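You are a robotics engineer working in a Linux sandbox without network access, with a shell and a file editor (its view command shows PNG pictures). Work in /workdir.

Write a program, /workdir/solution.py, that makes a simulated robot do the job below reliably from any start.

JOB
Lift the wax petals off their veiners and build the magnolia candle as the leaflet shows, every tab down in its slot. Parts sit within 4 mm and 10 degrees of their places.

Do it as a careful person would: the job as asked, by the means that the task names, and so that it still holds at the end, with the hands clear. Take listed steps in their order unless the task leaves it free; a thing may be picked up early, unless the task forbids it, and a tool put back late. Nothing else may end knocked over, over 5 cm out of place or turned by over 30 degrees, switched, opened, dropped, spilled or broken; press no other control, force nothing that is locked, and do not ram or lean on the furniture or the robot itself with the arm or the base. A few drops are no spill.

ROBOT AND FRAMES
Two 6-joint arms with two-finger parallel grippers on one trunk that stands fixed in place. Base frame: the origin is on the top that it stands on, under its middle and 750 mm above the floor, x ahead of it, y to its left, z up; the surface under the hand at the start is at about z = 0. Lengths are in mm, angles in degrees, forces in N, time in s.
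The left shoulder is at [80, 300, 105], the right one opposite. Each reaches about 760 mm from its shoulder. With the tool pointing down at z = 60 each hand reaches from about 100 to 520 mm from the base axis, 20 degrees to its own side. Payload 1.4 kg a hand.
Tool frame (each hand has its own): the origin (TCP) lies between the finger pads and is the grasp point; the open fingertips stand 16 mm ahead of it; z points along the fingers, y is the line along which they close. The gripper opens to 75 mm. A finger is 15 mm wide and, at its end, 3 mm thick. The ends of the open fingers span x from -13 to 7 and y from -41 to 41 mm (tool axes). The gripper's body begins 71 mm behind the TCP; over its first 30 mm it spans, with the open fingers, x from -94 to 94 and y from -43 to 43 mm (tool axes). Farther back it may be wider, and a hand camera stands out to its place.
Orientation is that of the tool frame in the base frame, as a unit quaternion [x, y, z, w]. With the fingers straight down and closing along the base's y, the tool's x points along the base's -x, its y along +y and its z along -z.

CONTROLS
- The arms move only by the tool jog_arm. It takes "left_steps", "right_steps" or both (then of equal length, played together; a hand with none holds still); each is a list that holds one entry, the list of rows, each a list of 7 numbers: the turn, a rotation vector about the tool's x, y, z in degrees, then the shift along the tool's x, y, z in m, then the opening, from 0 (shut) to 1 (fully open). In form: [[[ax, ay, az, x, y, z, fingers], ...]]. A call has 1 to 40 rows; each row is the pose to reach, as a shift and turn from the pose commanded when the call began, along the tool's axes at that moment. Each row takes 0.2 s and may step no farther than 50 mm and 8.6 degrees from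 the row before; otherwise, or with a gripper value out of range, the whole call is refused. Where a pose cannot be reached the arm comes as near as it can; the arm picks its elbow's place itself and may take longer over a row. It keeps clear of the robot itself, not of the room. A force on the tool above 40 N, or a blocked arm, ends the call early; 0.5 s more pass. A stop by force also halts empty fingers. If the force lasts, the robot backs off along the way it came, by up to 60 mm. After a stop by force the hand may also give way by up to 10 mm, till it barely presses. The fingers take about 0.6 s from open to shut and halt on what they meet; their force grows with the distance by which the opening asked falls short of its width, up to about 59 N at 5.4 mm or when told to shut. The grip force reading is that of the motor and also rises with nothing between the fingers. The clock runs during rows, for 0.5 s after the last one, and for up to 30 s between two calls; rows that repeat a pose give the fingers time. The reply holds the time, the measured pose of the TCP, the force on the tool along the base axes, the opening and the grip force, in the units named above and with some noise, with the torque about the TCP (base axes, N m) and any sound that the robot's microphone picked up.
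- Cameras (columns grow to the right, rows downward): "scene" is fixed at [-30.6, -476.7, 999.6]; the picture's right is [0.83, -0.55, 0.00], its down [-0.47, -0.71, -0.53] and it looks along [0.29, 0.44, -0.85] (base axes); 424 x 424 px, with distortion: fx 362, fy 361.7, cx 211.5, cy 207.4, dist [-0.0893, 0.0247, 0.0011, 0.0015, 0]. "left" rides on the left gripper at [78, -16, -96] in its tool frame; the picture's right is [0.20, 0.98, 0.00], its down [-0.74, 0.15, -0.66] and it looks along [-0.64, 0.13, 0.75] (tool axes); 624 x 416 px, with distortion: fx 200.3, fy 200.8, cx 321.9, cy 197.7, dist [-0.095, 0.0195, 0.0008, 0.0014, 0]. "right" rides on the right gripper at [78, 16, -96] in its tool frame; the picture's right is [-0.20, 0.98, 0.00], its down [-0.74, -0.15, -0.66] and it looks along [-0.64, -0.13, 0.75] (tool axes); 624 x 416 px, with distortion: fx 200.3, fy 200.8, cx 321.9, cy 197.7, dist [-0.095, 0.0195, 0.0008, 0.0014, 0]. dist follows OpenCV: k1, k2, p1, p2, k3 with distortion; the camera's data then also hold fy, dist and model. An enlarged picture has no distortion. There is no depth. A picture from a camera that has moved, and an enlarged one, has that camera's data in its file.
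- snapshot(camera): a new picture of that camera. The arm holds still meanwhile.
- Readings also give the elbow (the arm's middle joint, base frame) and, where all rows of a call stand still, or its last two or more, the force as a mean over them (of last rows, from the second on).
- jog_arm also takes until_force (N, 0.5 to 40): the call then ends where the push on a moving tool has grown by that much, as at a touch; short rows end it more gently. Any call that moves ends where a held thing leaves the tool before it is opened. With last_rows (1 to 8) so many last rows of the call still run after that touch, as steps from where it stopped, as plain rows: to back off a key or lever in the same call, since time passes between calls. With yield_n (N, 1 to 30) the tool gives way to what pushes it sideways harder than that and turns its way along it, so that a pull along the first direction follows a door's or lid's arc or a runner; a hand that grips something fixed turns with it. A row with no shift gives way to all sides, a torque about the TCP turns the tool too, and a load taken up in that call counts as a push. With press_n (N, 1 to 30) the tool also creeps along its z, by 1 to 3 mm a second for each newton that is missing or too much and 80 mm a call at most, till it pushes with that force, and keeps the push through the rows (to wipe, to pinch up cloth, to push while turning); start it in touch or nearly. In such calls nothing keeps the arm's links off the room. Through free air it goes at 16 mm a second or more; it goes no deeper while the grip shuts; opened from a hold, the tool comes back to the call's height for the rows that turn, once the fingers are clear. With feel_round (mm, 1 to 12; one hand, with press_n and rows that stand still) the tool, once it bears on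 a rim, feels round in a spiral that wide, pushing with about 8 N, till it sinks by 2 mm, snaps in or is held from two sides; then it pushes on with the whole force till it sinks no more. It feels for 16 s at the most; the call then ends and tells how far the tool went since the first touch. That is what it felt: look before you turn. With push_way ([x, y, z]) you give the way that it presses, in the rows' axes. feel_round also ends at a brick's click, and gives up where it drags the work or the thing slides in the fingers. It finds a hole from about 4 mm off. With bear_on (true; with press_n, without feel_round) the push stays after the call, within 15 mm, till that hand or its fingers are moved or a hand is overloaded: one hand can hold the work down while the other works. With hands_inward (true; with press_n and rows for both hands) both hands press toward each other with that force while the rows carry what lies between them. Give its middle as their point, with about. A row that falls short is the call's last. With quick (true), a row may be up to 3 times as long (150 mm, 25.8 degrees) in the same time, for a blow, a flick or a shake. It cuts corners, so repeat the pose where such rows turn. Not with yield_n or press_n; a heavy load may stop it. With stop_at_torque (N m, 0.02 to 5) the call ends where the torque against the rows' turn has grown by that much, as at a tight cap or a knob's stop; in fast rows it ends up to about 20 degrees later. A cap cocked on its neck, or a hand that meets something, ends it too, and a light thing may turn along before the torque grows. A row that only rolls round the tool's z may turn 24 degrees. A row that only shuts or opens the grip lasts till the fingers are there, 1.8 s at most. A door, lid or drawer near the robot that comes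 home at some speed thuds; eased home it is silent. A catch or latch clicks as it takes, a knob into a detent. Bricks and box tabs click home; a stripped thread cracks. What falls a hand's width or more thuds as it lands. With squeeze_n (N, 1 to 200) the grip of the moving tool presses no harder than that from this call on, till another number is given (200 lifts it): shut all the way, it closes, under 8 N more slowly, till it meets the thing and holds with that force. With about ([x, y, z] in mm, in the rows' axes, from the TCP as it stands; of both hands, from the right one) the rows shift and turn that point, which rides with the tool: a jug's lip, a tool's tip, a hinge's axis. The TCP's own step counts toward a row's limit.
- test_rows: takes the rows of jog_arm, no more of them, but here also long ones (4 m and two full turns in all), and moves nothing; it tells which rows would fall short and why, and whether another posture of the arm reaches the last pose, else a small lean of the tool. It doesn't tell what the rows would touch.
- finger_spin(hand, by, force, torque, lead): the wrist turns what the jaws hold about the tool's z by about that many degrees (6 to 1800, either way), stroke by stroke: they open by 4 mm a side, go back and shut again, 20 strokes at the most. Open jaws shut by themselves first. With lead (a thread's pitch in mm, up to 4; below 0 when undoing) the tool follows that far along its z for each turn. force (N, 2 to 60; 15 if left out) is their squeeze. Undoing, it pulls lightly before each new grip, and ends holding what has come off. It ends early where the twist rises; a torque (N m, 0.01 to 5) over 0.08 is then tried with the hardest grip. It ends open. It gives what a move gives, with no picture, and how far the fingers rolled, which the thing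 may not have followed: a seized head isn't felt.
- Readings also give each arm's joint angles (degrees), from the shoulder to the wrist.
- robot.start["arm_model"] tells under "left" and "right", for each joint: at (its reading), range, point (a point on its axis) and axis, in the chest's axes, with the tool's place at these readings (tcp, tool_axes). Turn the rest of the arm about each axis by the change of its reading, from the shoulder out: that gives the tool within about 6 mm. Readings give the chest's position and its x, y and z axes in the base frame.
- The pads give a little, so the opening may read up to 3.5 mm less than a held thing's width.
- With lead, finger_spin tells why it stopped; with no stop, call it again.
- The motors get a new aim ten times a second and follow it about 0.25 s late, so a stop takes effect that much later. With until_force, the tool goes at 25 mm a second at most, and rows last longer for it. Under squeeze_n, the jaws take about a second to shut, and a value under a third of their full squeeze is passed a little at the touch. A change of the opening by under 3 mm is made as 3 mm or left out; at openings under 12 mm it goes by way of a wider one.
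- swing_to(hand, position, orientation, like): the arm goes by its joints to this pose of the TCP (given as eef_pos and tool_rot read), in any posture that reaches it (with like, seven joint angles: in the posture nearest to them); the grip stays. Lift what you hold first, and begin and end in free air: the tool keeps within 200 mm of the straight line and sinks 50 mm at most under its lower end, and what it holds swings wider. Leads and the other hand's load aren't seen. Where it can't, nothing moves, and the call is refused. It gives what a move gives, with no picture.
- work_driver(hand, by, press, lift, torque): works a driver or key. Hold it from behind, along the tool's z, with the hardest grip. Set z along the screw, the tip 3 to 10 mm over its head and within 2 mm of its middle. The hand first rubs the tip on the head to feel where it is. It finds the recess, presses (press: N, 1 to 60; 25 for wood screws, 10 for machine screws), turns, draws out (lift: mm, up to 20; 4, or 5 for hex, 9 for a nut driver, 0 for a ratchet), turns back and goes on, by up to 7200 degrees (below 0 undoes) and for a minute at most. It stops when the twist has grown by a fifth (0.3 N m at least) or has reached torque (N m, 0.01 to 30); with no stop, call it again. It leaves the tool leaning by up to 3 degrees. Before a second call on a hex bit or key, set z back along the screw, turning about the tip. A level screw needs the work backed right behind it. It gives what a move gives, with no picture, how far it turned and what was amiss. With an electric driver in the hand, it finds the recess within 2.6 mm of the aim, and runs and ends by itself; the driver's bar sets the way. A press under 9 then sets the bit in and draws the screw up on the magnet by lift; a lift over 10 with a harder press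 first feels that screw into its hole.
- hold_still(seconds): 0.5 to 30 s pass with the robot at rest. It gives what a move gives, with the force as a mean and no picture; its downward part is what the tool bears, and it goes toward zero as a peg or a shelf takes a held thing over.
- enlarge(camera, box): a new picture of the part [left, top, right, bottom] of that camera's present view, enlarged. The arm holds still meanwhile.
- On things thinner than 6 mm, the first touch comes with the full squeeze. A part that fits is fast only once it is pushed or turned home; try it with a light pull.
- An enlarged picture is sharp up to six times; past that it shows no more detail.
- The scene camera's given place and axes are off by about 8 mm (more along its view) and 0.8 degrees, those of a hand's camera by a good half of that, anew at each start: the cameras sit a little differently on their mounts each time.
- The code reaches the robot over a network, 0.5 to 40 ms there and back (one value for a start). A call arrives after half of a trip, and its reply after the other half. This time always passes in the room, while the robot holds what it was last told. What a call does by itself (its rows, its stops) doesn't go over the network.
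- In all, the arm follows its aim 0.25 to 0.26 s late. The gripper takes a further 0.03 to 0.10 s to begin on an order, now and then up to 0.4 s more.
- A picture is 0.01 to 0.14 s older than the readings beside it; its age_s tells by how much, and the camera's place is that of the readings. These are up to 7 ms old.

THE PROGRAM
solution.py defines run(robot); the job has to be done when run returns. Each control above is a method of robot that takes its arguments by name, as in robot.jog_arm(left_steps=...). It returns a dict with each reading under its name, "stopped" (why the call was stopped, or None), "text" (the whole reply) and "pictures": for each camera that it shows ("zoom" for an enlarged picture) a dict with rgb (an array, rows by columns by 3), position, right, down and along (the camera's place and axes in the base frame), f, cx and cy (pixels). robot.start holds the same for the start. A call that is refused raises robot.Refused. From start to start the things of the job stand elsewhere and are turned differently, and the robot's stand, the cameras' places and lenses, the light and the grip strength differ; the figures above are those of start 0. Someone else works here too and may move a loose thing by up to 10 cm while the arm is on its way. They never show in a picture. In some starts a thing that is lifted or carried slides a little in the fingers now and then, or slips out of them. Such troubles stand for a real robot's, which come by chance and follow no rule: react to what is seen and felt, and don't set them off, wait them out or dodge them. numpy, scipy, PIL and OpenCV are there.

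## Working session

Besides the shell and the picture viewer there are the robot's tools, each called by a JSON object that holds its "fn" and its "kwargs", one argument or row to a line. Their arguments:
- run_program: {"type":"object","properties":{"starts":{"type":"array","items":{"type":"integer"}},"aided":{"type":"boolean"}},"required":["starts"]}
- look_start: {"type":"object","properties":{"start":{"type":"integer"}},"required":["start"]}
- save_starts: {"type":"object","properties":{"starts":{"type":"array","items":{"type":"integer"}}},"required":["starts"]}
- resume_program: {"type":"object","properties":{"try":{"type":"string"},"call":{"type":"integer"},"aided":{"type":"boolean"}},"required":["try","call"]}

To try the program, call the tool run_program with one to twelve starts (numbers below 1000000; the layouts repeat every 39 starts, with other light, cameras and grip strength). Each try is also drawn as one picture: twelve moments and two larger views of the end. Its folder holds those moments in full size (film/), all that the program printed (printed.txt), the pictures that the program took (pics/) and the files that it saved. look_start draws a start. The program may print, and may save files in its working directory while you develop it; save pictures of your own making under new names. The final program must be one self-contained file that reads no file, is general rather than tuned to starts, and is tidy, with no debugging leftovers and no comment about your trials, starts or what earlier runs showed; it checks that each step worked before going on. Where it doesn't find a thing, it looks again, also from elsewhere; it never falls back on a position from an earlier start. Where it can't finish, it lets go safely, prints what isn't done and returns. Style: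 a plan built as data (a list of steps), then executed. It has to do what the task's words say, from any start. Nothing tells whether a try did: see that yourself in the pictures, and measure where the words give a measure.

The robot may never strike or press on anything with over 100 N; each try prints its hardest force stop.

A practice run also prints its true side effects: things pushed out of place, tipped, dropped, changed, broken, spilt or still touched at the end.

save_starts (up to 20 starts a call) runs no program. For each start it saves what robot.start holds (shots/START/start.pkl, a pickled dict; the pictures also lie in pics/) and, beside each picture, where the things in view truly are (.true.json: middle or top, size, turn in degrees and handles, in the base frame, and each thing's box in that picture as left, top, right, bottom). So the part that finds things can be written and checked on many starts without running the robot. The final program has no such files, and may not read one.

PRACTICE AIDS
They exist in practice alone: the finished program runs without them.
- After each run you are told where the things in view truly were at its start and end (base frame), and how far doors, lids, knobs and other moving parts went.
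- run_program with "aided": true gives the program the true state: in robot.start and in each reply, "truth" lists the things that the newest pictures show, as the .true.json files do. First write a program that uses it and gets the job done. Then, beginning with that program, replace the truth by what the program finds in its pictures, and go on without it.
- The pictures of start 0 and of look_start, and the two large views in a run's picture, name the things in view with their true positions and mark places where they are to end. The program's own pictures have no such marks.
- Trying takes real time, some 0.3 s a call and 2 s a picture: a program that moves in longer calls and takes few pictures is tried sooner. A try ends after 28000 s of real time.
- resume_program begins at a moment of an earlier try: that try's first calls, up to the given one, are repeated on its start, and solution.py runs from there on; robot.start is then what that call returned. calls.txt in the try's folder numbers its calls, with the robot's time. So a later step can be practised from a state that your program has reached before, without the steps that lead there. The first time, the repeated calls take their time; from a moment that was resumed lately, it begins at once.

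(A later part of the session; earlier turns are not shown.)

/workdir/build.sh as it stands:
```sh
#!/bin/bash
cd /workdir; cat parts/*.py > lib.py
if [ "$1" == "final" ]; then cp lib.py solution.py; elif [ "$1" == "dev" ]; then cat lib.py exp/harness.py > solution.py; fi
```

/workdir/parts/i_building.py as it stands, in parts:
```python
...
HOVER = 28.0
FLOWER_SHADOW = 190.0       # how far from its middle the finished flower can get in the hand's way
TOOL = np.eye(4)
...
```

View /workdir/v/a.png

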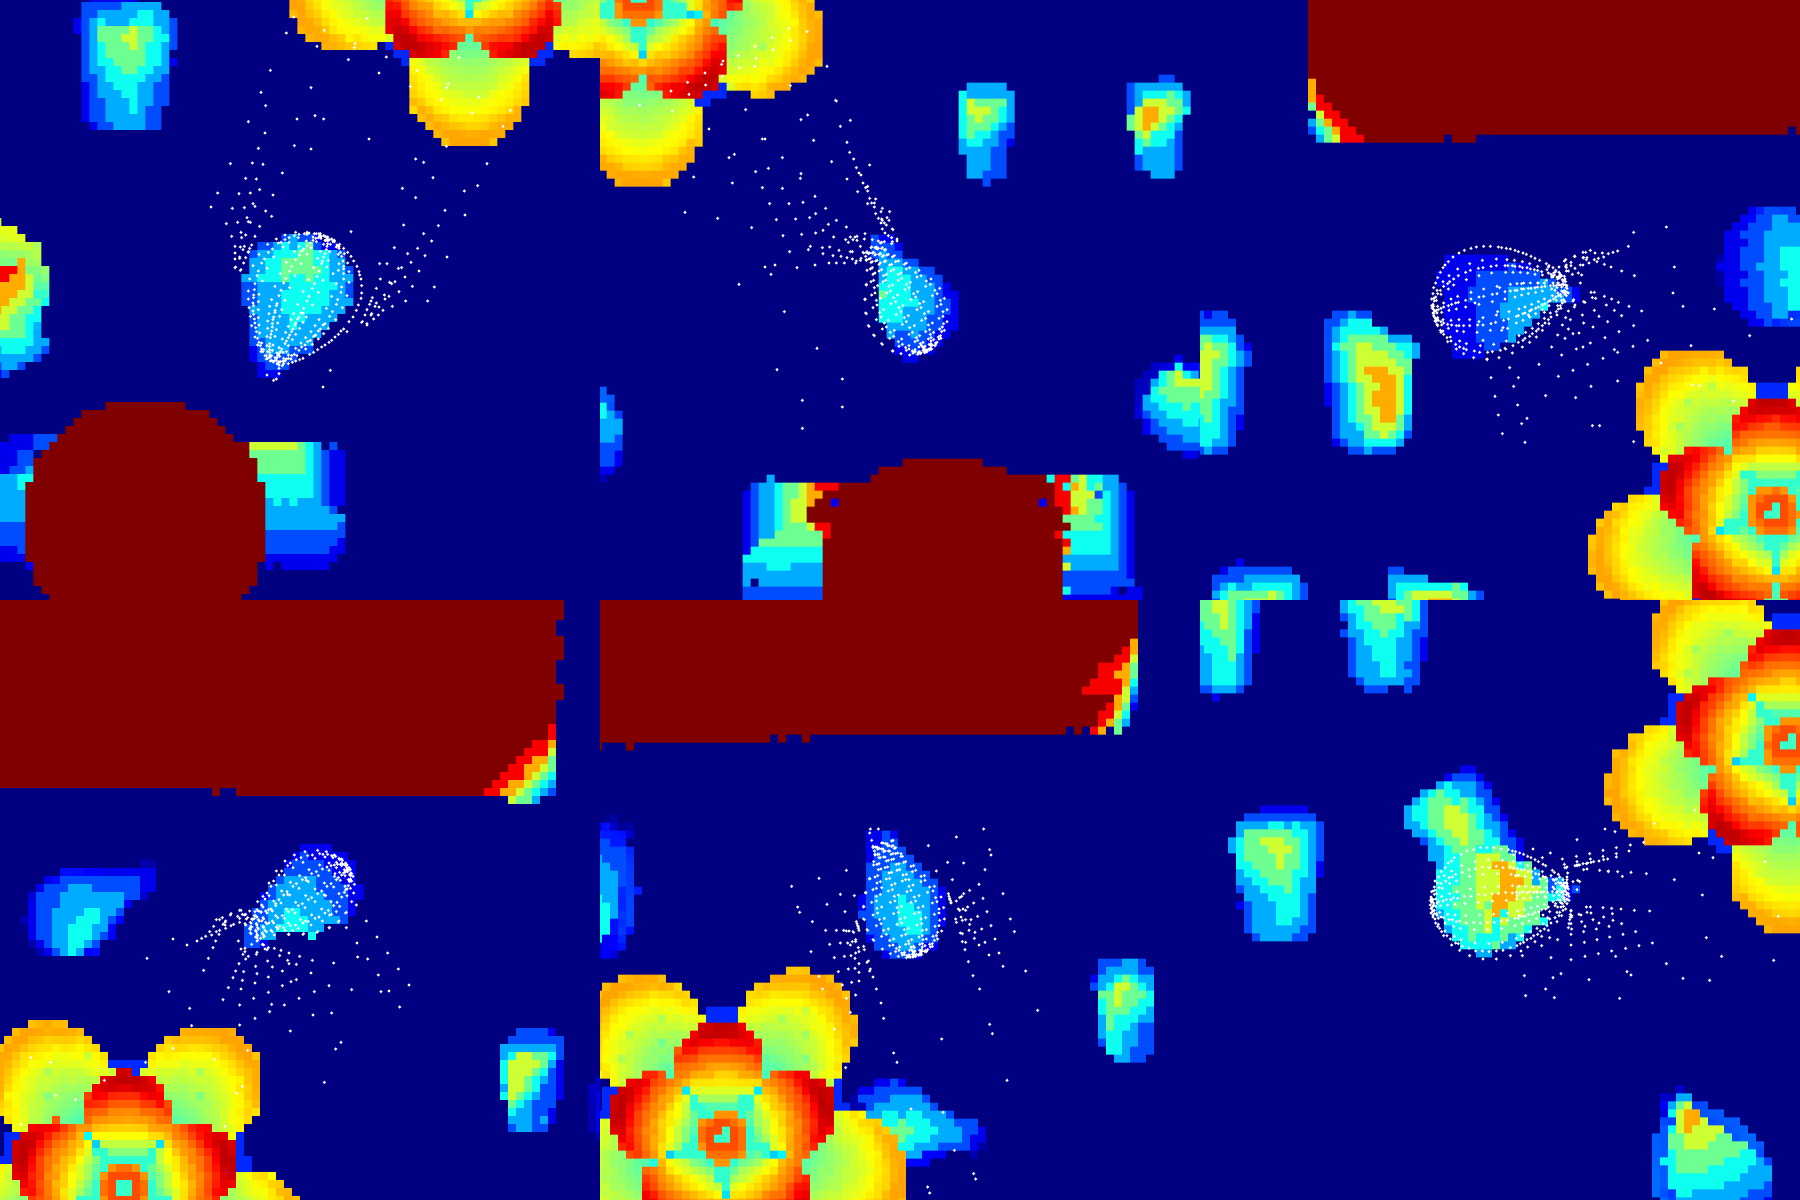

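```bash
cd /workdir && sed -i 's/^FLOWER_SHADOW = 190.0/FLOWER_SHADOW = 215.0/' parts/i_building.py && ./build.sh dev && (OMP_NUM_THREADS=1 python3 exp/mock.py - 9 10 > /tmp/m1.txt 2>&1 & OMP_NUM_THREADS=1 python3 exp/mock.py sm 11 7 > /tmp/m2.txt 2>&1; wait); tail -n 20 /tmp/m1.txt /tmp/m2.txt | cut -c1-220; grep -h "choose\|refind" /tmp/mock/9/log.txt | cut -c1-170
```

```text
==> /tmp/m1.txt <==
  mock: seated pink petal 2 [-0.87 -0.42 -1.9 ]
  mock: took pink petal 38.9 off 0.4 tip 1.7
  mock: seated pink petal 0 [ 0.36  0.07 -1.17]
  mock: took pink petal 39.3 off 0.7 tip 0.8
  mock: released pink petal from 0.8
       tilt 60
  mock: took pink petal 38.9 off -0.7 tip 1.3
  mock: seated pink petal 1 [ 1.12  0.12 -1.37]
  mock: took pink petal 38.9 off -0.3 tip 0.8
  mock: released pink petal from 0.4
       tilt 60
  mock: took pink petal 38.9 off 0.8 tip 0.8
  mock: seated pink petal 4 [ 0.09 -0.15 -1.95]
  mock: took pink petal 39.4 off -0.3 tip 2.6
  mock: released pink petal from 0.7
       tilt 60
  mock: took pink petal 38.9 off 0.5 tip 1.0
  mock: seated pink petal 3 [-0.16 -1.15 -0.88]
The magnolia candle is built.
10 sim 683 calls 483 pics 194 cpu 59 [285.  45.]

==> /tmp/m2.txt <==
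  mock: took pink petal 38.9 off -0.6 tip 0.7
  mock: seated pink petal 4 [ 0.64  0.47 -0.96]
  mock: took pink petal 37.8 off -0.2 tip 63.8
  mock: seated pink petal 3 [ 0.44  0.25 -0.95]
)
    ~~~~~~~~~~~^^^^^^^^^^^^^^^^^^^
  File "/workdir/solution.py", line 1365, in travel
    arm.follow(route)
    ~~~~~~~~~~^^^^^^^
  File "/workdir/solution.py", line 250, in follow
    self.send(commands + commands[-1:] * rest)
    ~~~~~~~~~^^^^^^^^^^^^^^^^^^^^^^^^^^^^^^^^^
  File "/workdir/solution.py", line 226, in send
    reply = self.robot.jog_arm(**{self.name + "_steps": [steps.tolist()]}, **options)
  File "/workdir/solution.py", line 2109, in call
    if _S.calls>LIMIT: raise RuntimeError('call limit')
                       ^^^^^^^^^^^^^^^^^^^^^^^^^^^^^^^^
RuntimeError: call limit

7 sim 1648 calls 1100 pics 427 cpu 89 [ 285. -155.]
[138 207s] choose -> white petal None [181.24 180.36  12.77] left A phi 16 side 0 at [34.34  0.   20.83]  cost 5.3 left 5.3
[162 237s] choose -> white petal None [316.   460.7   12.59] left A phi 24 side 0 at [35.23  0.   21.23]  cost 4.3 left 4.2
[185 261s] choose -> white petal None [257.94 448.96  12.8 ] left A phi 24 side 0 at [35.23  0.   21.23]  cost 3.3 left 3.2
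[210 293s] choose -> white petal None [375.77 293.94  12.5 ] left A phi 16 side 0 at [34.34  0.   20.83]  cost 2.4 left 2.1
[232 320s] choose -> white petal None [376.99 231.15  12.71] left A phi 40 side 0 at [36.81  0.   22.38]  cost 2.3 left 1.1
[247 345s] choose -> white petal None [445.55 415.43  12.36] left B phi 0 side 0 at [31.43 -0.   20.42]  cost 1.1 left 1.1
[282 385s] choose -> heart None [370.74 -44.91  14.33] left A phi 0 side 0 at [0.25 0.43 8.  ]  cost 1.3 left 1.0
[307 413s] choose -> pink petal None [227.63 -96.3    8.89] left B phi 22 side 0 at [23.22 -0.   31.34]  cost 9.7 left 9.7
[332 443s] choose -> pink petal None [ 435.28 -127.81    8.9 ] left B phi 28 side 0 at [23.62 -0.   31.47]  cost 8.3 left 7.8
[354 470s] choose -> pink petal 1 [ 5.73 17.64 36.87] left B phi -20 side 0 at [20.34 -0.   31.65]  cost 6.6 left 6.6
[382 499s] choose -> pink petal None [379.48 100.01   9.04] left A phi 40 side 0 at [25.14  0.   32.5 ]  cost 4.6 left 3.7
[404 526s] choose -> pink petal None [244.15  -8.24   9.15] left B phi 40 side 0 at [24.37 -0.   31.85]  cost 3.7 left 2.5
[419 550s] choose -> pink petal None [437.73 166.91   8.64] left A phi 28 side 0 at [24.5   0.   31.94]  cost 2.5 left 2.5
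[444 583s] choose -> pink petal None [ 293.13 -161.14    9.23] right B phi 34 side 0 at [24.   -0.   31.64]  cost 2.7 left 1.2
[464 615s] choose -> pink petal None [187.05 151.54   9.27] left A phi 34 side 0 at [24.83  0.   32.2 ]  cost 1.5 left 1.2
```

```bash
cd /workdir && grep -h "choose\|refind\|PRINT\|set_down" /tmp/mock/7/log.txt | cut -c1-150 | head -90 | tail -75
```

```text
[137 199s] choose -> white petal None [317.76  37.13  12.51] right B phi 8 side 0 at [32.41 -0.   20.42]  cost 5.4 left 5.4
[158 226s] choose -> white petal None [210.47 -26.83  12.43] right B phi 0 side 0 at [31.43 -0.   20.42]  cost 4.3 left 4.3
[183 256s] choose -> white petal None [325.64 113.53  12.83] left A phi 32 side 0 at [36.06  0.   21.75]  cost 4.3 left 3.2
[207 287s] choose -> white petal None [315.96 243.6   12.57] left B phi 8 side 0 at [32.41 -0.   20.42]  cost 3.2 left 2.1
[215 298s] set_down [318.42   6.    11.64] yaw 180 tilt 39.4 roll 0.0
[222 312s] choose -> white petal None [291.12   0.13  12.53] right A phi 8 side 0 at [33.4   0.   20.56]  cost 2.5 left 2.2
[247 349s] PRINT seat white petal 4 of 5: the right arm stopped short: left the tool
[255 360s] choose -> white petal None [355.79 -77.11  12.61] right A phi 40 side 0 at [36.81  0.   22.38]  cost 5.1 left 2.1
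[264 372s] set_down [242.08   1.79  11.64] yaw 150 tilt 39.4 roll 0.0
[272 391s] choose -> white petal None [241.37   2.49  12.22] right A phi 8 side 0 at [33.4   0.   20.56]  cost 2.1 left 2.2
[297 422s] choose -> white petal None [355.79 -76.85  12.76] right A phi 48 side 0 at [37.47  0.   23.11]  cost 2.3 left 1.1
[299 424s] PRINT seat white petal 5 of 5: the white petal isn't where it was
[304 432s] choose -> white petal None [ 351.46 -106.04   12.58] right A phi 32 side 0 at [36.06  0.   21.75]  cost 5.1 left 1.1
[313 444s] set_down [266.08 -14.21  11.64] yaw 150 tilt 39.4 roll 0.0
[327 469s] choose -> white petal None [221.27  -9.28  12.43] right B phi 8 side 0 at [32.41 -0.   20.42]  cost 1.3 left 1.1
[337 484s] PRINT seat white petal 5 of 5: the right arm stopped short: left the tool
[345 495s] choose -> white petal None [242.68 -75.18  12.79] right B phi 0 side 0 at [31.43 -0.   20.42]  cost 1.1 left 1.1
[370 524s] choose -> heart None [ 253.56 -472.99   13.6 ] right B phi 0 side 0 at [-0.38 -0.32  8.  ]  cost 1.0 left 1.0
[391 549s] choose -> pink petal None [ 361.26 -414.01    8.73] right B phi 28 side 0 at [23.62 -0.   31.47]  cost 9.4 left 9.5
[413 577s] choose -> pink petal None [ 353.   -493.02    8.55] right B phi 28 side 0 at [23.62 -0.   31.47]  cost 8.0 left 8.1
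[438 607s] choose -> pink petal 4 [  5.73 -17.64  36.87] right B phi -32 side 0 at [19.64 -0.   32.11]  cost 6.4 left 6.4
[450 623s] PRINT seat pink petal 3 of 5: the right arm stopped short: left the tool
[627 912s] choose -> pink petal None [ 385.06 -254.34    8.63] right A phi 58 side 0 at [25.84  0.   33.54]  cost 9.2 left 7.8
[635 922s] set_down [ 347.14 -351.24    7.86] yaw -120 tilt 59.8 roll 0.0
[800 1182s] choose -> pink petal None [ 346.63 -350.8     9.28] right B phi 28 side 0 at [23.62 -0.   31.47]  cost 7.8 left 7.9
[1003 1509s] choose -> pink petal 4 [  5.73 -17.64  36.87] right B phi -32 side 0 at [19.64 -0.   32.11]  cost 10.0 left 6.4
```

{"fn": "run_program", "kwargs": {
  "starts": [0,7,9,10,11,2],
  "aided": true
}}

```text
start 0: the program ran to its end; ended at 1670 s after 1100 calls; force stops 0; side effects: none; picture: runs/029_start0/film.png
truly, at the start (base frame, mm): large white petal middle [193.0, 114.0, 2.0], turned 24.0 degrees; large white petal middle [171.0, 290.0, 5.0], turned 96.0 degrees; large white petal middle [296.0, 485.0, 2.0], turned -126.0 degrees; large white petal middle [479.0, 293.0, 2.0], turned 84.0 degrees; large white petal middle [463.0, 111.0, 2.0], turned 150.0 degrees; small pink petal middle [456.0, -45.0, 2.0], turned -165.0 degrees; small pink petal middle [242.0, 24.0, 2.0], turned 12.0 degrees; small pink petal middle [253.0, -343.0, 2.0], turned 84.0 degrees; small pink petal middle [338.0, -51.0, 2.0], turned 81.0 degrees; small pink petal middle [153.0, -120.0, 2.0], turned 80.0 degrees; yellow candle heart middle [501.0, -409.0, 26.0], turned 30.0 degrees; peg block middle [395.0, -325.0, 8.0], turned -90.0 degrees; large casting veiner middle [399.0, 330.0, 19.0], turned 0.0 degrees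; large casting veiner middle [399.0, 245.0, 19.0], turned 0.0 degrees; small casting veiner middle [392.0, -240.0, 22.0], turned 0.0 degrees; small casting veiner middle [267.0, -295.0, 22.0], turned 0.0 degrees
truly, at the end (base frame, mm): large white petal middle [316.0, -13.0, 39.0], turned -108.0 degrees; large white petal middle [316.0, 103.0, 39.0], turned 108.0 degrees; large white petal middle [385.0, 81.0, 39.0], turned 36.0 degrees; large white petal middle [385.0, 9.0, 39.0], turned -36.0 degrees; large white petal middle [273.0, 46.0, 39.0], turned -180.0 degrees; small pink petal middle [348.0, 79.0, 52.0], turned 72.0 degrees; small pink petal middle [371.0, 45.0, 52.0], turned 0.0 degrees; small pink petal middle [172.0, -118.0, 9.0], turned -91.0 degrees; small pink petal middle [347.0, 11.0, 52.0], turned -72.0 degrees; small pink petal middle [306.0, 24.0, 52.0], turned -144.0 degrees; yellow candle heart middle [335.0, 45.0, 50.0], turned 95.0 degrees; flower base middle [335.0, 45.0, 18.0], turned -90.0 degrees; large casting veiner middle [274.0, 215.0, 19.0], turned 0.0 degrees; large casting veiner middle [399.0, 245.0, 19.0], turned 0.0 degrees; small casting veiner middle [267.0, -125.0, 22.0], turned 0.0 degrees; large casting veiner middle [399.0, 330.0, 19.0], turned 0.0 degrees
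seat white petal 5 of 5: the fingers missed the white petal
seat pink petal 3 of 5: the left arm stopped short: stopped in row 5 (left hand): the held thing left the tool; the commanded pose is now the measured one
seat pink petal 3 of 5: the left arm stopped short: stopped in row 6 (left hand): the held thing left the tool; the commanded pose is now the measured one
seat pink petal 4 of 5: the pink petal didn't enter its slot
seat pink petal 4 of 5: the pink petal didn't enter its slot
seat pink petal 4 of 5: the pink petal didn't enter its slot
seat pink petal 4 of 5: the pink petal didn't enter its slot
seat pink petal 4 of 5: the right arm stopped short: stopped in row 9 (right hand): the held thing left the tool; the commanded pose is now the measured one
seat pink petal 4 of 5: the left arm stopped short: stopped in row 6 (left hand): the held thing left the tool; the commanded pose is now the measured one
seat pink petal 4 of 5: the fingers missed the pink petal
seat pink petal 4 of 5: the fingers missed the pink petal
seat pink petal 5 of 5: the left arm stopped short: stopped in row 5 (left hand): the held thing left the tool; the commanded pose is now the measured one
  File "solution.py", line 2021, in back_off
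    arm.set_fingers(self.grasp.opening)
    ~~~~~~~~~~~~~~~^^^^^^^^^^^^^^^^^^^^
  File "solution.py", line 303, in set_fingers
    self.send([self.q + self.band(self.q, 0)] * 6, **options)
    ~~~~~~~~~^^^^^^^^^^^^^^^^^^^^^^^^^^^^^^^^^^^^^^^^^^^^^^^^
  File "solution.py", line 226, in send
    reply = self.robot.jog_arm(**{self.name + "_steps": [steps.tolist()]}, **options)
  File "solution.py", line 2109, in call
    if _S.calls>LIMIT: raise RuntimeError('call limit')
                       ^^^^^^^^^^^^^^^^^^^^^^^^^^^^^^^^
RuntimeError: call limit

start 7: the program ran to its end; ended at 1750 s after 1100 calls; force stops 0; side effects: none; picture: runs/029_start7/film.png
truly, at the start (base frame, mm): large white petal middle [263.0, -11.0, 10.0], turned 90.0 degrees; large white petal middle [128.0, -112.0, 2.0], turned -155.0 degrees; large white petal middle [250.0, 206.0, 18.0], turned 49.0 degrees; large white petal middle [457.0, -242.0, 2.0], turned 74.0 degrees; large white petal middle [477.0, 197.0, 2.0], turned -70.0 degrees; small pink petal middle [186.0, -284.0, 2.0], turned -153.0 degrees; small pink petal middle [125.0, -431.0, 2.0], turned 63.0 degrees; small pink petal middle [170.0, -542.0, 2.0], turned -13.0 degrees; small pink petal middle [494.0, -525.0, 2.0], turned 116.0 degrees; small pink petal middle [448.0, -385.0, 2.0], turned -175.0 degrees; yellow candle heart middle [354.0, -579.0, 26.0], turned -129.0 degrees; small casting veiner middle [267.0, -495.0, 22.0], turned 0.0 degrees; large casting veiner middle [263.0, 217.0, 19.0], turned 28.0 degrees; large casting veiner middle [399.0, 130.0, 19.0], turned 0.0 degrees; small casting veiner middle [267.0, -410.0, 22.0], turned 0.0 degrees; large casting veiner middle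 [274.0, 100.0, 19.0], turned 0.0 degrees
truly, at the end (base frame, mm): large white petal middle [385.0, -191.0, 39.0], turned -36.0 degrees; large white petal middle [316.0, -97.0, 39.0], turned 108.0 degrees; large white petal middle [273.0, -155.0, 39.0], turned -180.0 degrees; large white petal middle [385.0, -119.0, 39.0], turned 36.0 degrees; large white petal middle [316.0, -213.0, 39.0], turned -108.0 degrees; small pink petal middle [371.0, -155.0, 52.0], turned 0.0 degrees; small pink petal middle [175.0, -314.0, 2.0], turned 90.0 degrees; small pink petal middle [306.0, -134.0, 52.0], turned 144.0 degrees; small pink petal middle [306.0, -176.0, 52.0], turned -144.0 degrees; small pink petal middle [448.0, -385.0, 2.0], turned -175.0 degrees; yellow candle heart middle [335.0, -155.0, 50.0], turned 132.0 degrees; small casting veiner middle [267.0, -325.0, 22.0], turned 0.0 degrees; small casting veiner middle [267.0, -410.0, 22.0], turned 0.0 degrees; large casting veiner middle [271.0, 219.0, 19.0], turned 24.0 degrees; flower base middle [335.0, -155.0, 18.0], turned -90.0 degrees; small casting veiner middle [267.0, -495.0, 22.0], turned 0.0 degrees
move any white petal out of the flower's way: the fingers missed the white petal
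seat white petal 4 of 5: the fingers missed the white petal
seat white petal 4 of 5: the left arm stopped short: stopped in row 6 (left hand): the held thing left the tool; the commanded pose is now the measured one
seat white petal 5 of 5: the fingers missed the white petal
seat white petal 5 of 5: the fingers missed the white petal
seat pink petal 1 of 5: the right arm stopped short: None
seat pink petal 1 of 5: something is in the right hand's way
seat pink petal 1 of 5: something is in the right hand's way
seat pink petal 1 of 5: something is in the right hand's way
seat pink petal 1 of 5: something is in the right hand's way
seat pink petal 1 of 5: something is in the right hand's way
seat pink petal 1 of 5: something is in the right hand's way
seat pink petal 2 of 5: something is in the right hand's way
seat pink petal 2 of 5: the right arm stopped short: None
seat pink petal 4 of 5: the right arm stopped short: None
, line 1404, in view
    return self.travel(q)
           ~~~~~~~~~~~^^^
  File "solution.py", line 1365, in travel
    arm.follow(route)
    ~~~~~~~~~~^^^^^^^
  File "solution.py", line 250, in follow
    self.send(commands + commands[-1:] * rest)
    ~~~~~~~~~^^^^^^^^^^^^^^^^^^^^^^^^^^^^^^^^^
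  File "solution.py", line 226, in send
    reply = self.robot.jog_arm(**{self.name + "_steps": [steps.tolist()]}, **options)
  File "solution.py", line 2109, in call
    if _S.calls>LIMIT: raise RuntimeError('call limit')
                       ^^^^^^^^^^^^^^^^^^^^^^^^^^^^^^^^
RuntimeError: call limit

start 9: the program ran to its end; ended at 1111 s after 730 calls; force stops 0; side effects: none; picture: runs/029_start9/film.png
truly, at the start (base frame, mm): large white petal middle [514.0, 419.0, 2.0], turned 87.0 degrees; large white petal middle [163.0, 379.0, 27.0], turned 27.0 degrees; large white petal middle [159.0, 229.0, 2.0], turned -22.0 degrees; large white petal middle [449.0, 244.0, 2.0], turned 72.0 degrees; large white petal middle [384.0, 532.0, 2.0], turned 130.0 degrees; small pink petal middle [205.0, -45.0, 2.0], turned -83.0 degrees; small pink petal middle [467.0, 69.0, 2.0], turned -124.0 degrees; small pink petal middle [310.0, 27.0, 2.0], turned -154.0 degrees; small pink petal middle [490.0, -72.0, 2.0], turned 76.0 degrees; small pink petal middle [198.0, -271.0, 2.0], turned 64.0 degrees; yellow candle heart middle [121.0, -54.0, 26.0], turned 58.0 degrees; peg block middle [395.0, -225.0, 8.0], turned -90.0 degrees; small casting veiner middle [392.0, -140.0, 22.0], turned 0.0 degrees; small casting veiner middle [267.0, -195.0, 22.0], turned 0.0 degrees; large casting veiner middle [274.0, 485.0, 19.0], turned 0.0 degrees; small casting veiner middle [267.0, -110.0, 22.0], turned 0.0 degrees
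truly, at the end (base frame, mm): large white petal middle [273.0, 145.0, 39.0], turned -180.0 degrees; large white petal middle [316.0, 203.0, 39.0], turned 108.0 degrees; large white petal middle [385.0, 109.0, 39.0], turned -36.0 degrees; large white petal middle [316.0, 86.0, 39.0], turned -108.0 degrees; large white petal middle [385.0, 181.0, 39.0], turned 36.0 degrees; small pink petal middle [306.0, 124.0, 52.0], turned -144.0 degrees; small pink petal middle [347.0, 111.0, 52.0], turned -72.0 degrees; small pink petal middle [306.0, 166.0, 52.0], turned 144.0 degrees; small pink petal middle [346.0, 179.0, 52.0], turned 72.0 degrees; small pink petal middle [371.0, 145.0, 52.0], turned 0.0 degrees; yellow candle heart middle [335.0, 145.0, 50.0], turned 116.0 degrees; large casting veiner middle [155.0, 375.0, 19.0], turned 27.0 degrees; small casting veiner middle [267.0, -195.0, 22.0], turned 0.0 degrees; large casting veiner middle [274.0, 485.0, 19.0], turned 0.0 degrees; large casting veiner middle [274.0, 315.0, 19.0], turned 0.0 degrees; peg block middle [395.0, -225.0, 8.0], turned -90.0 degrees
move any pink petal out of the flower's way: the pink petal isn't where it was
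The magnolia candle is built.

start 10: the program ran to its end; ended at 1443 s after 846 calls; force stops 0; side effects: none; picture: runs/029_start10/film.png
truly, at the start (base frame, mm): large white petal middle [164.0, 235.0, 2.0], turned -65.0 degrees; large white petal middle [254.0, 505.0, 23.0], turned -173.0 degrees; large white petal middle [107.0, 587.0, 2.0], turned 76.0 degrees; large white petal middle [421.0, 416.0, 9.0], turned 131.0 degrees; large white petal middle [405.0, 596.0, 2.0], turned -43.0 degrees; small pink petal middle [196.0, 161.0, 2.0], turned 142.0 degrees; small pink petal middle [450.0, 318.0, 2.0], turned 54.0 degrees; small pink petal middle [266.0, -78.0, 2.0], turned -26.0 degrees; small pink petal middle [457.0, 91.0, 2.0], turned -42.0 degrees; small pink petal middle [220.0, -182.0, 2.0], turned -70.0 degrees; yellow candle heart middle [102.0, 156.0, 26.0], turned 101.0 degrees; flower base middle [335.0, 245.0, 18.0], turned -90.0 degrees; large casting veiner middle [372.0, 453.0, 19.0], turned 0.0 degrees; large casting veiner middle [274.0, 415.0, 19.0], turned 0.0 degrees; peg block middle [395.0, -125.0, 8.0], turned -90.0 degrees; leaflet middle [614.0, 229.0, 133.0], turned -87.0 degrees
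truly, at the end (base frame, mm): large white petal middle [385.0, 281.0, 39.0], turned 36.0 degrees; large white petal middle [316.0, 187.0, 39.0], turned -108.0 degrees; large white petal middle [385.0, 209.0, 39.0], turned -36.0 degrees; large white petal middle [316.0, 303.0, 39.0], turned 108.0 degrees; large white petal middle [273.0, 245.0, 39.0], turned 180.0 degrees; small pink petal middle [346.0, 211.0, 52.0], turned -72.0 degrees; small pink petal middle [306.0, 266.0, 52.0], turned 144.0 degrees; small pink petal middle [306.0, 223.0, 52.0], turned -144.0 degrees; small pink petal middle [371.0, 246.0, 52.0], turned 0.0 degrees; small pink petal middle [346.0, 279.0, 52.0], turned 72.0 degrees; yellow candle heart middle [335.0, 245.0, 50.0], turned -139.0 degrees; large casting veiner middle [274.0, 415.0, 19.0], turned 0.0 degrees; large casting veiner middle [209.0, 505.0, 19.0], turned 12.0 degrees; large casting veiner middle [372.0, 453.0, 19.0], turned 0.0 degrees; large casting veiner middle [274.0, 585.0, 19.0], turned 0.0 degrees; flower base middle [335.0, 245.0, 18.0], turned -90.0 degrees
seat pink petal 4 of 5: the pink petal isn't where it was
seat pink petal 5 of 5: something is in the right hand's way
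seat pink petal 5 of 5: the pink petal is still not seated
The magnolia candle is built.

start 11: the program ran to its end; ended at 1081 s after 667 calls; force stops 0; side effects: none; picture: runs/029_start11/film.png
truly, at the start (base frame, mm): large white petal middle [184.0, 239.0, 2.0], turned -175.0 degrees; large white petal middle [288.0, 199.0, 27.0], turned -5.0 degrees; large white petal middle [501.0, 306.0, 2.0], turned 75.0 degrees; large white petal middle [437.0, 69.0, 2.0], turned 50.0 degrees; large white petal middle [103.0, 11.0, 2.0], turned -116.0 degrees; small pink petal middle [228.0, -126.0, 2.0], turned 43.0 degrees; small pink petal middle [479.0, -139.0, 2.0], turned -55.0 degrees; small pink petal middle [294.0, -543.0, 2.0], turned -97.0 degrees; small pink petal middle [475.0, -36.0, 2.0], turned 118.0 degrees; small pink petal middle [380.0, -319.0, 2.0], turned 100.0 degrees; yellow candle heart middle [480.0, -318.0, 26.0], turned 35.0 degrees; small casting veiner middle [392.0, -255.0, 22.0], turned 0.0 degrees; large casting veiner middle [399.0, 230.0, 19.0], turned 0.0 degrees; small casting veiner middle [345.0, -349.0, 22.0], turned -21.0 degrees; large casting veiner middle [274.0, 285.0, 19.0], turned 0.0 degrees; small casting veiner middle [267.0, -310.0, 22.0], turned 0.0 degrees
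truly, at the end (base frame, mm): large white petal middle [385.0, -19.0, 39.0], turned 36.0 degrees; large white petal middle [273.0, -55.0, 39.0], turned 180.0 degrees; large white petal middle [385.0, -91.0, 39.0], turned -36.0 degrees; large white petal middle [316.0, 3.0, 39.0], turned 108.0 degrees; large white petal middle [316.0, -113.0, 39.0], turned -108.0 degrees; small pink petal middle [306.0, -34.0, 52.0], turned 144.0 degrees; small pink petal middle [346.0, -21.0, 52.0], turned 72.0 degrees; small pink petal middle [346.0, -89.0, 52.0], turned -72.0 degrees; small pink petal middle [371.0, -55.0, 52.0], turned 0.0 degrees; small pink petal middle [306.0, -76.0, 52.0], turned -144.0 degrees; yellow candle heart middle [335.0, -55.0, 50.0], turned -85.0 degrees; small casting veiner middle [267.0, -395.0, 22.0], turned 0.0 degrees; small casting veiner middle [267.0, -310.0, 22.0], turned 0.0 degrees; large casting veiner middle [274.0, 285.0, 19.0], turned 0.0 degrees; small casting veiner middle [345.0, -349.0, 22.0], turned -21.0 degrees; small casting veiner middle [267.0, -225.0, 22.0], turned 0.0 degrees
seat white petal 3 of 5: the left arm stopped short: stopped in row 16 (left hand): the held thing left the tool; the commanded pose is now the measured one
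The magnolia candle is built.

start 2: the program ran to its end; ended at 980 s after 643 calls; force stops 0; side effects: none; picture: runs/029_start2/film.png
truly, at the start (base frame, mm): large white petal middle [171.0, 236.0, 2.0], turned 47.0 degrees; large white petal middle [176.0, 409.0, 2.0], turned 159.0 degrees; large white petal middle [142.0, 554.0, 2.0], turned 16.0 degrees; large white petal middle [489.0, 429.0, 2.0], turned -18.0 degrees; large white petal middle [476.0, 219.0, 2.0], turned -92.0 degrees; small pink petal middle [235.0, -284.0, 2.0], turned 81.0 degrees; small pink petal middle [267.0, 252.0, 2.0], turned 172.0 degrees; small pink petal middle [173.0, -37.0, 2.0], turned 158.0 degrees; small pink petal middle [464.0, 59.0, 2.0], turned 157.0 degrees; small pink petal middle [359.0, -277.0, 2.0], turned 73.0 degrees; yellow candle heart middle [371.0, 54.0, 26.0], turned 14.0 degrees; large casting veiner middle [399.0, 345.0, 19.0], turned 0.0 degrees; peg block middle [395.0, -225.0, 8.0], turned -90.0 degrees; large casting veiner middle [274.0, 315.0, 19.0], turned 0.0 degrees; large casting veiner middle [399.0, 430.0, 19.0], turned 0.0 degrees; large casting veiner middle [274.0, 400.0, 19.0], turned 0.0 degrees
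truly, at the end (base frame, mm): large white petal middle [385.0, 109.0, 39.0], turned -36.0 degrees; large white petal middle [316.0, 87.0, 39.0], turned -108.0 degrees; large white petal middle [385.0, 181.0, 39.0], turned 36.0 degrees; large white petal middle [316.0, 204.0, 39.0], turned 108.0 degrees; large white petal middle [273.0, 145.0, 39.0], turned -180.0 degrees; small pink petal middle [347.0, 111.0, 52.0], turned -72.0 degrees; small pink petal middle [306.0, 166.0, 52.0], turned 144.0 degrees; small pink petal middle [371.0, 145.0, 52.0], turned 0.0 degrees; small pink petal middle [306.0, 124.0, 52.0], turned -144.0 degrees; small pink petal middle [346.0, 179.0, 52.0], turned 72.0 degrees; yellow candle heart middle [335.0, 145.0, 50.0], turned -26.0 degrees; large casting veiner middle [274.0, 400.0, 19.0], turned 0.0 degrees; large casting veiner middle [274.0, 485.0, 19.0], turned 0.0 degrees; small casting veiner middle [267.0, -195.0, 22.0], turned 0.0 degrees; large casting veiner middle [274.0, 315.0, 19.0], turned 0.0 degrees; peg block middle [396.0, -225.0, 8.0], turned -89.0 degrees
The magnolia candle is built.
```

```bash
cd /workdir; grep -h "choose\|refind\|PRINT\|set_down\|insert\|TEXT" runs/029_start0/log.txt | sed 's/ [0-9]*s\]/]/;s/  */ /g;s/stopped short: stopped in row.*held thing/held thing/' | cut -c1-150
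```

```text
[143] choose -> pink petal None [487.58 -30.13 10.44] left B phi 28 side 0 at [23.62 -0. 31.47] cost 10.2 left 9.5
[156] set_down [256.76 -71.14 7.86] yaw 150 tilt 59.8 roll 0.0
[165] choose -> pink petal None [228.25 22.03 9.69] left A phi 58 side 0 at [25.84 0. 33.54] cost 11.0 left 9.6
[173] set_down [163.14 216.76 7.86] yaw -120 tilt 59.8 roll 0.0
[180] choose -> pink petal None [347.19 -65.9 9.38] left B phi 40 side 0 at [24.37 -0. 31.85] cost 11.4 left 9.6
[192] set_down [383.14 452.76 7.86] yaw -120 tilt 59.8 roll 0.0
[224] choose -> white petal None [493.49 107.57 13.48] left B phi 0 side 0 at [31.43 -0. 20.42] cost 5.4 left 5.4
[233] insert 2 white petal left B phi 0 side 0 at [30.78 0.11 20.42]
[264] choose -> white petal None [301.08 517.39 9.3 ] left B phi 8 side 0 at [32.41 -0. 20.42] cost 4.4 left 4.4
[274] insert 0 white petal left B phi 7 side -0 at [30.73 0.1 19.73]
[291] choose -> white petal None [173.29 104.2 13.54] left B phi 32 side 0 at [35.21 -0. 21.22] cost 3.6 left 3.3
[299] insert 3 white petal left B phi 32 side -1 at [34.7 -0.06 20.33]
[319] choose -> white petal None [474.77 274.11 8.73] left A phi 32 side 0 at [36.06 0. 21.75] cost 2.6 left 2.2
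[328] insert 4 white petal left A phi 32 side 1 at [36.16 0.06 22.37]
[348] choose -> white petal None [180.02 265.97 19.04] left B phi 39 side 40 at [ -0.85 5.72 -12.02] TAB cost 11.8 left 1.1
[354] PRINT seat white petal 5 of 5: the fingers missed the white petal
[360] choose -> white petal None [163.64 275.92 13.75] left B phi 59 side 38 at [ -1.51 4.61 -10.85] TAB cost 6.3 left 1.1
[369] set_down [206.08 54.21 11.64] yaw -150 tilt 39.4 roll 0.0
[379] choose -> white petal None [210.71 45.18 12.7 ] left B phi 8 side 0 at [32.41 -0. 20.42] cost 1.4 left 1.1
[387] insert 1 white petal left B phi 8 side -0 at [32.87 0.04 20.15]
[405] choose -> heart None [ 518.75 -400.75 11.6 ] right A phi 14 side -5 at [ 2.4 -0.87 9.4 ] cost 2.0 left 1.0
[417] insert 0 heart right A phi 14 side -5 at [ 1.61 -0.67 7.55]
[438] choose -> pink petal None [255.13 -66.01 10.2 ] right A phi 40 side 0 at [25.14 0. 32.5 ] cost 9.6 left 9.6
[448] insert 1 pink petal right A phi 36 side 0 at [22.81 0.06 30.54]
[462] choose -> pink petal None [ 159.44 -142.04 12.36] left B phi 22 side 0 at [23.22 -0. 31.34] cost 8.3 left 8.1
[478] insert 3 pink petal left B phi 22 side 1 at [22.93 0.3 33.91]
[492] choose -> pink petal 1 [ 5.73 17.64 36.87] left B phi -32 side 0 at [19.64 -0. 32.11] cost 6.2 left 6.2
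[507] PRINT seat pink petal 3 of 5: the left arm held thing left the tool; the commanded pose is now the measured one
[517] choose -> pink petal None [161.35 219.38 9.4 ] left A phi 34 side 0 at [24.83 0. 32.2 ] cost 7.7 left 7.6
[528] insert 0 pink petal left A phi 33 side -1 at [23.39 -0.08 31.44]
[544] choose -> pink petal None [348.56 70.2 37.65] left B phi -32 side 0 at [19.64 -0. 32.11] cost 7.3 left 6.5
[554] PRINT seat pink petal 3 of 5: the left arm held thing left the tool; the commanded pose is now the measured one
[564] choose -> pink petal None [382.76 452.77 6.23] left B phi 58 side 0 at [25.31 -0. 32.7 ] cost 7.8 left 6.5
[574] set_down [168.86 51.24 7.86] yaw 60 tilt 59.8 roll 0.0
[583] choose -> pink petal None [169.49 50.37 9.84] left A phi 40 side 0 at [25.14 0. 32.5 ] cost 6.5 left 6.5
[595] insert 4 pink petal left A phi 40 side -0 at [25.24 -0.05 33.5 ]
[612] choose -> pink petal None [ 264.3 -361.71 8.86] right B phi 60 side 0 at [ 2.73 -0. -9.34] TAB cost 8.1 left 5.2
[622] set_down [ 203.14 -204.76 7.86] yaw 120 tilt 59.8 roll 0.0
[628] choose -> pink petal None [ 203.91 -204.37 8.65] right A phi 34 side 0 at [24.83 0. 32.2 ] cost 5.2 left 5.2
[637] insert 1 pink petal right A phi 34 side 1 at [23.89 0.23 32.36]
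[721] PRINT seat pink petal 4 of 5: the pink petal didn't enter its slot
[723] set_down [244.76 -67.14 7.86] yaw 150 tilt 59.8 roll 0.0
[731] choose -> pink petal None [243.84 -66.03 8.46] right A phi 28 side 0 at [24.5 0. 31.94] cost 5.2 left 5.3
[744] insert 1 pink petal right A phi 28 side 0 at [22.6 0.03 32.18]
[792] PRINT seat pink petal 4 of 5: the pink petal didn't enter its slot
[794] insert 1 pink petal right A phi 41 side -0 at [22.57 0.04 32.24]
[839] PRINT seat pink petal 4 of 5: the pink petal didn't enter its slot
[841] set_down [ 199.14 -232.76 7.86] yaw 120 tilt 59.8 roll 0.0
[850] choose -> pink petal None [ 198.28 -230.96 8.76] right A phi 34 side 0 at [24.83 0. 32.2 ] cost 5.3 left 5.3
[859] insert 1 pink petal right A phi 34 side 1 at [23.51 0.14 32.73]
[914] PRINT seat pink petal 4 of 5: the pink petal didn't enter its slot
[916] set_down [107.24 -24.86 7.86] yaw -30 tilt 59.8 roll 0.0
[923] choose -> pink petal None [108.06 -24.37 7.73] right A phi 40 side 0 at [25.14 0. 32.5 ] cost 5.3 left 5.3
[931] insert 1 pink petal right A phi 40 side 4 at [24.76 0.43 32.84]
[933] PRINT seat pink petal 4 of 5: the right arm held thing left the tool; the commanded pose is now the measured one
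[941] choose -> pink petal None [349.51 69.74 37.43] left A phi -32 side 0 at [20.49 0. 31.58] cost 9.0 left 5.3
[952] PRINT seat pink petal 4 of 5: the left arm held thing left the tool; the commanded pose is now the measured one
[962] choose -> pink petal None [134.67 -34.97 4.98] right B phi -131 side 0 at [-0.33 0. -3.88] TAB cost 10.1 left 5.3
[972] set_down [191.2 -87.13 8.95] yaw 60 tilt -131.0 roll 0.0
[978] choose -> pink petal None [192.18 -86.44 11.27] left B phi 180 side 0 at [-0. -0.5 -3.5] TAB cost 10.3 left 5.3
[991] PRINT seat pink petal 4 of 5: the fingers missed the pink petal
[1001] choose -> pink petal None [196. -85.13 5.02] right B phi -131 side 0 at [-0.33 0. -3.88] TAB cost 10.2 left 5.3
[1009] set_down [143.2 -19.13 8.95] yaw 60 tilt -131.0 roll 0.0
[1015] choose -> pink petal None [143.15 -19.33 11.74] left B phi 180 side 0 at [-0. -0.5 -3.5] TAB cost 8.9 left 5.3
[1027] PRINT seat pink petal 4 of 5: the fingers missed the pink petal
[1033] choose -> pink petal None [142.92 -19.7 5.87] left A phi -151 side 0 at [ 0.44 -0. -3.26] TAB cost 10.2 left 5.3
[1044] set_down [182. -95.6 8.95] yaw 90 tilt -131.0 roll 0.0
[1056] choose -> pink petal None [348.32 70.06 35.73] left A phi -2 side 0 at [22.54 0. 31.23] cost 10.3 left 5.3
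[1065] insert 1 pink petal left A phi -2 side -0 at [21.39 -0.09 31.21]
[1086] choose -> pink petal 1 [ 5.73 17.64 36.87] left B phi -32 side 0 at [19.64 -0. 32.11] cost 12.1 left 3.7
[1099] PRINT seat pink petal 5 of 5: the left arm held thing left the tool; the commanded pose is now the measured one
```

```bash
cd /workdir && grep -h "choose\|refind\|PRINT\|set_down\|insert\|TEXT" runs/029_start7/log.txt | sed 's/ [0-9]*s\]/]/;s/  */ /g;s/stopped short: stopped in row.*held thing/held thing/' | cut -c1-170
```

```text
[136] choose -> pink petal None [ 221.72 -268.97 9.3 ] right B phi 75 side 0 at [ 1.35 -0. -8.27] TAB cost 14.5 left 12.0
[147] set_down [ 210. -392.28 7.86] yaw 90 tilt 59.8 roll 0.0
[175] choose -> white petal None [275.75 -36.36 14.94] right A phi 67 side 0 at [ -0.71 0. -11.57] TAB cost 8.2 left 5.5
[186] PRINT move any white petal out of the flower's way: the fingers missed the white petal
[193] choose -> white petal None [279.83 -33.75 15.48] right A phi 67 side 0 at [ -0.71 0. -11.57] TAB cost 11.5 left 5.4
[201] set_down [145.92 -34.21 11.64] yaw 30 tilt 39.4 roll 0.0
[210] choose -> white petal None [148.27 -36.07 13.91] right A phi 32 side 0 at [36.06 0. 21.75] cost 5.5 left 5.5
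[220] insert 4 white petal right A phi 32 side 1 at [35.74 0.14 20.76]
[233] choose -> white petal None [168.18 -96.85 16.42] right B phi 24 side 0 at [34.32 -0. 20.82] cost 4.4 left 4.3
[243] insert 1 white petal right B phi 24 side 0 at [34.3 -0.01 20.84]
[256] choose -> white petal None [472.1 233.95 7.77] left A phi 48 side 0 at [37.47 0. 23.11] cost 4.8 left 3.2
[269] set_down [182. 142.42 11.64] yaw -90 tilt 39.4 roll 0.0
[276] choose -> white petal None [180.1 143.21 12.3 ] right B phi 0 side 0 at [31.43 -0. 20.42] cost 3.5 left 3.3
[290] insert 3 white petal right B phi 0 side 0 at [31.52 -0.07 21.38]
[311] choose -> white petal None [ 466.19 -261.14 12.13] right A phi 69 side -18 at [ -0.96 -2.24 -11.26] TAB cost 5.7 left 2.2
[319] PRINT seat white petal 4 of 5: the fingers missed the white petal
[325] choose -> white petal None [239.67 185.67 13.08] left B phi 39 side 20 at [ 0.13 3.05 -13.22] TAB cost 5.9 left 2.2
[340] PRINT seat white petal 4 of 5: the left arm held thing left the tool; the commanded pose is now the measured one
[351] choose -> white petal None [243.27 200.13 14.43] left B phi 180 side 0 at [-0. -0.5 -3.5] TAB cost 6.8 left 2.2
[363] set_down [ 194. -165.2 62.5] yaw -90 tilt 97.4 roll 0.0
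[377] choose -> white petal None [ 192.95 -230.92 15.16] right A phi -172 side 0 at [ 0.5 -0. -3.43] TAB cost 8.2 left 2.2
[387] set_down [173.6 37.59 11.9 ] yaw -120 tilt -152.0 roll 0.0
[393] choose -> white petal None [173.43 34.94 18.25] right B phi 180 side 0 at [-0. -0.5 -3.5] TAB cost 7.0 left 2.2
[402] set_down [158. 149.2 62.5] yaw 90 tilt 97.4 roll 0.0
[412] choose -> white petal None [155.59 205.51 18.72] left A phi -152 side 0 at [ 0.44 -0. -3.27] TAB cost 7.6 left 2.2
[423] set_down [173.2 46. 11.9] yaw 180 tilt -152.0 roll 0.0
[429] choose -> white petal None [173.78 46.58 15.87] left B phi 180 side 0 at [-0. 0.5 -3.5] TAB cost 6.0 left 2.2
[438] set_down [ 194. -165.2 62.5] yaw -90 tilt 97.4 roll 0.0
[454] choose -> white petal None [189.84 -87.46 14.82] right B phi 0 side 0 at [31.43 -0. 20.42] cost 2.5 left 2.2
[465] insert 2 white petal right B phi -0 side 1 at [31.36 0.03 20.08]
[484] choose -> white petal None [ 472.12 -252.61 12.26] right A phi 69 side -18 at [ -0.96 -2.24 -11.26] TAB cost 7.8 left 1.1
[492] PRINT seat white petal 5 of 5: the fingers missed the white petal
[498] choose -> white petal None [ 478.28 -250.96 12.51] right A phi 69 side -18 at [ -0.96 -2.24 -11.26] TAB cost 9.6 left 1.1
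[509] PRINT seat white petal 5 of 5: the fingers missed the white petal
[515] choose -> white petal None [ 481.71 -243.38 12.24] right B phi 55 side -19 at [ -0.72 -2.45 -11.81] TAB cost 6.7 left 1.1
[526] set_down [ 206.21 -154.08 11.64] yaw 120 tilt 39.4 roll 0.0
[532] choose -> white petal None [ 206.4 -154.19 12.65] right A phi 16 side 0 at [34.34 0. 20.83] cost 1.1 left 1.1
[543] insert 0 white petal right A phi 15 side 0 at [33.63 0.03 20.28]
[561] choose -> heart None [ 372.5 -575.87 12.57] right B phi 0 side 0 at [-0.38 -0.32 8. ] cost 1.1 left 1.0
[572] insert 0 heart right B phi -0 side 1 at [-0.14 -0.12 7.1 ]
[592] choose -> pink petal None [ 130.69 -448.03 10.63] right B phi 28 side 0 at [23.62 -0. 31.47] cost 11.9 left 11.9
[595] TEXT right hand out of reach, approached as far as the arm can: row 8 (row 8: the arm would meet the robot's body; short by 7.0 mm and 0.0 degrees)
[597] PRINT seat pink petal 1 of 5: the right arm stopped short: None
[603] choose -> pink petal None [ 210.23 -392.88 9.31] right B phi 28 side 0 at [23.62 -0. 31.47] cost 11.9 left 11.9
[614] insert 4 pink petal right B phi 28 side -1 at [21.82 -0.21 31.82]
[653] PRINT seat pink petal 1 of 5: something is in the right hand's way
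[655] insert 4 pink petal right B phi 28 side -0 at [21.59 -0.34 31.54]
[671] PRINT seat pink petal 1 of 5: something is in the right hand's way
[673] set_down [ 488.76 -252.86 7.86] yaw -150 tilt 59.8 roll 0.0
[683] choose -> pink petal None [ 489.47 -253.09 9.66] right B phi 28 side 0 at [23.62 -0. 31.47] cost 11.8 left 11.9
[697] insert 4 pink petal right B phi 28 side 1 at [21.54 -0.18 31.06]
[731] PRINT seat pink petal 1 of 5: something is in the right hand's way
[733] insert 4 pink petal right B phi 29 side 1 at [21.51 -0.44 32.05]
[761] PRINT seat pink petal 1 of 5: something is in the right hand's way
[763] set_down [206. 72.28 7.86] yaw -90 tilt 59.8 roll 0.0
[772] choose -> pink petal None [208.3 73.9 11.17] right B phi 28 side 0 at [23.62 -0. 31.47] cost 11.8 left 11.9
[776] PRINT seat pink petal 1 of 5: something is in the right hand's way
[781] choose -> pink petal None [ 523.82 -537.21 11.49] right B phi 28 side 0 at [23.62 -0. 31.47] cost 12.1 left 11.9
[794] insert 4 pink petal right B phi 28 side 0 at [21.77 -0.25 31.91]
[818] PRINT seat pink petal 1 of 5: something is in the right hand's way
[820] insert 4 pink petal right B phi 30 side 0 at [21.73 -0.36 32.7 ]
[867] choose -> pink petal None [ 168.31 -535.45 11.57] right A phi 46 side 0 at [25.41 0. 32.82] cost 11.5 left 10.3
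[880] set_down [240.76 -71.14 7.86] yaw 150 tilt 59.8 roll 0.0
[888] choose -> pink petal None [241.24 -75.37 10.11] right A phi 28 side 0 at [24.5 0. 31.94] cost 10.2 left 10.3
[892] PRINT seat pink petal 2 of 5: something is in the right hand's way
[900] choose -> pink petal None [ 131.35 -448.08 9.2 ] right A phi 34 side 0 at [24.83 0. 32.2 ] cost 12.4 left 10.3
[903] TEXT right hand out of reach, approached as far as the arm can: row 19 (row 19: the arm would meet the robot's body; short by 10.0 mm and 9.0 degrees)
[904] PRINT seat pink petal 2 of 5: the right arm stopped short: None
[909] choose -> pink petal None [241.55 -75.28 10.22] right B phi 34 side 0 at [24. -0. 31.64] cost 13.3 left 10.3
[920] set_down [107.24 107.14 7.86] yaw -30 tilt 59.8 roll 0.0
[931] choose -> pink petal None [110.5 105.48 12.96] right A phi 28 side 0 at [24.5 0. 31.94] cost 10.2 left 10.3
[943] insert 1 pink petal right A phi 28 side -0 at [22.4 -0. 32.34]
[965] choose -> pink petal 1 [ 5.73 17.64 36.87] right A phi 4 side 0 at [22.96 0. 31.28] cost 9.1 left 9.1
[982] insert 2 pink petal right A phi 5 side -1 at [22.87 0.06 31.31]
[1000] choose -> pink petal 4 [ 5.73 -17.64 36.87] right B phi -26 side 0 at [19.98 -0. 31.86] cost 6.7 left 6.7
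[1014] insert 3 pink petal right B phi -26 side -1 at [19.49 0.17 32.42]
[1032] choose -> pink petal None [208.1 73.73 11.74] right B phi 58 side 0 at [25.31 -0. 32.7 ] cost 7.3 left 4.2
[1041] set_down [ 172.86 -147.24 7.86] yaw -60 tilt 59.8 roll 0.0
[1048] choose -> pink petal None [ 172.66 -147.18 9.92] right A phi 28 side 0 at [24.5 0. 31.94] cost 4.3 left 4.3
[1060] insert 0 pink petal right A phi 28 side -1 at [22.76 -0.06 33.38]
[1080] choose -> pink petal None [ 132.44 -448.87 10.4 ] right B phi 60 side 0 at [ 2.73 -0. -9.34] TAB cost 6.2 left 3.0
[1089] set_down [ 190. -332.28 7.86] yaw 90 tilt 59.8 roll 0.0
[1097] choose -> pink petal None [ 191.12 -332.17 9.7 ] right A phi 40 side 0 at [25.14 0. 32.5 ] cost 3.1 left 3.0
[1098] TEXT right hand out of reach, approached as far as the arm can: row 18 (row 18: the arm would meet the robot's body; short by 1.0 mm and 3.0 degrees)
[1099] PRINT seat pink petal 4 of 5: the right arm stopped short: None
```

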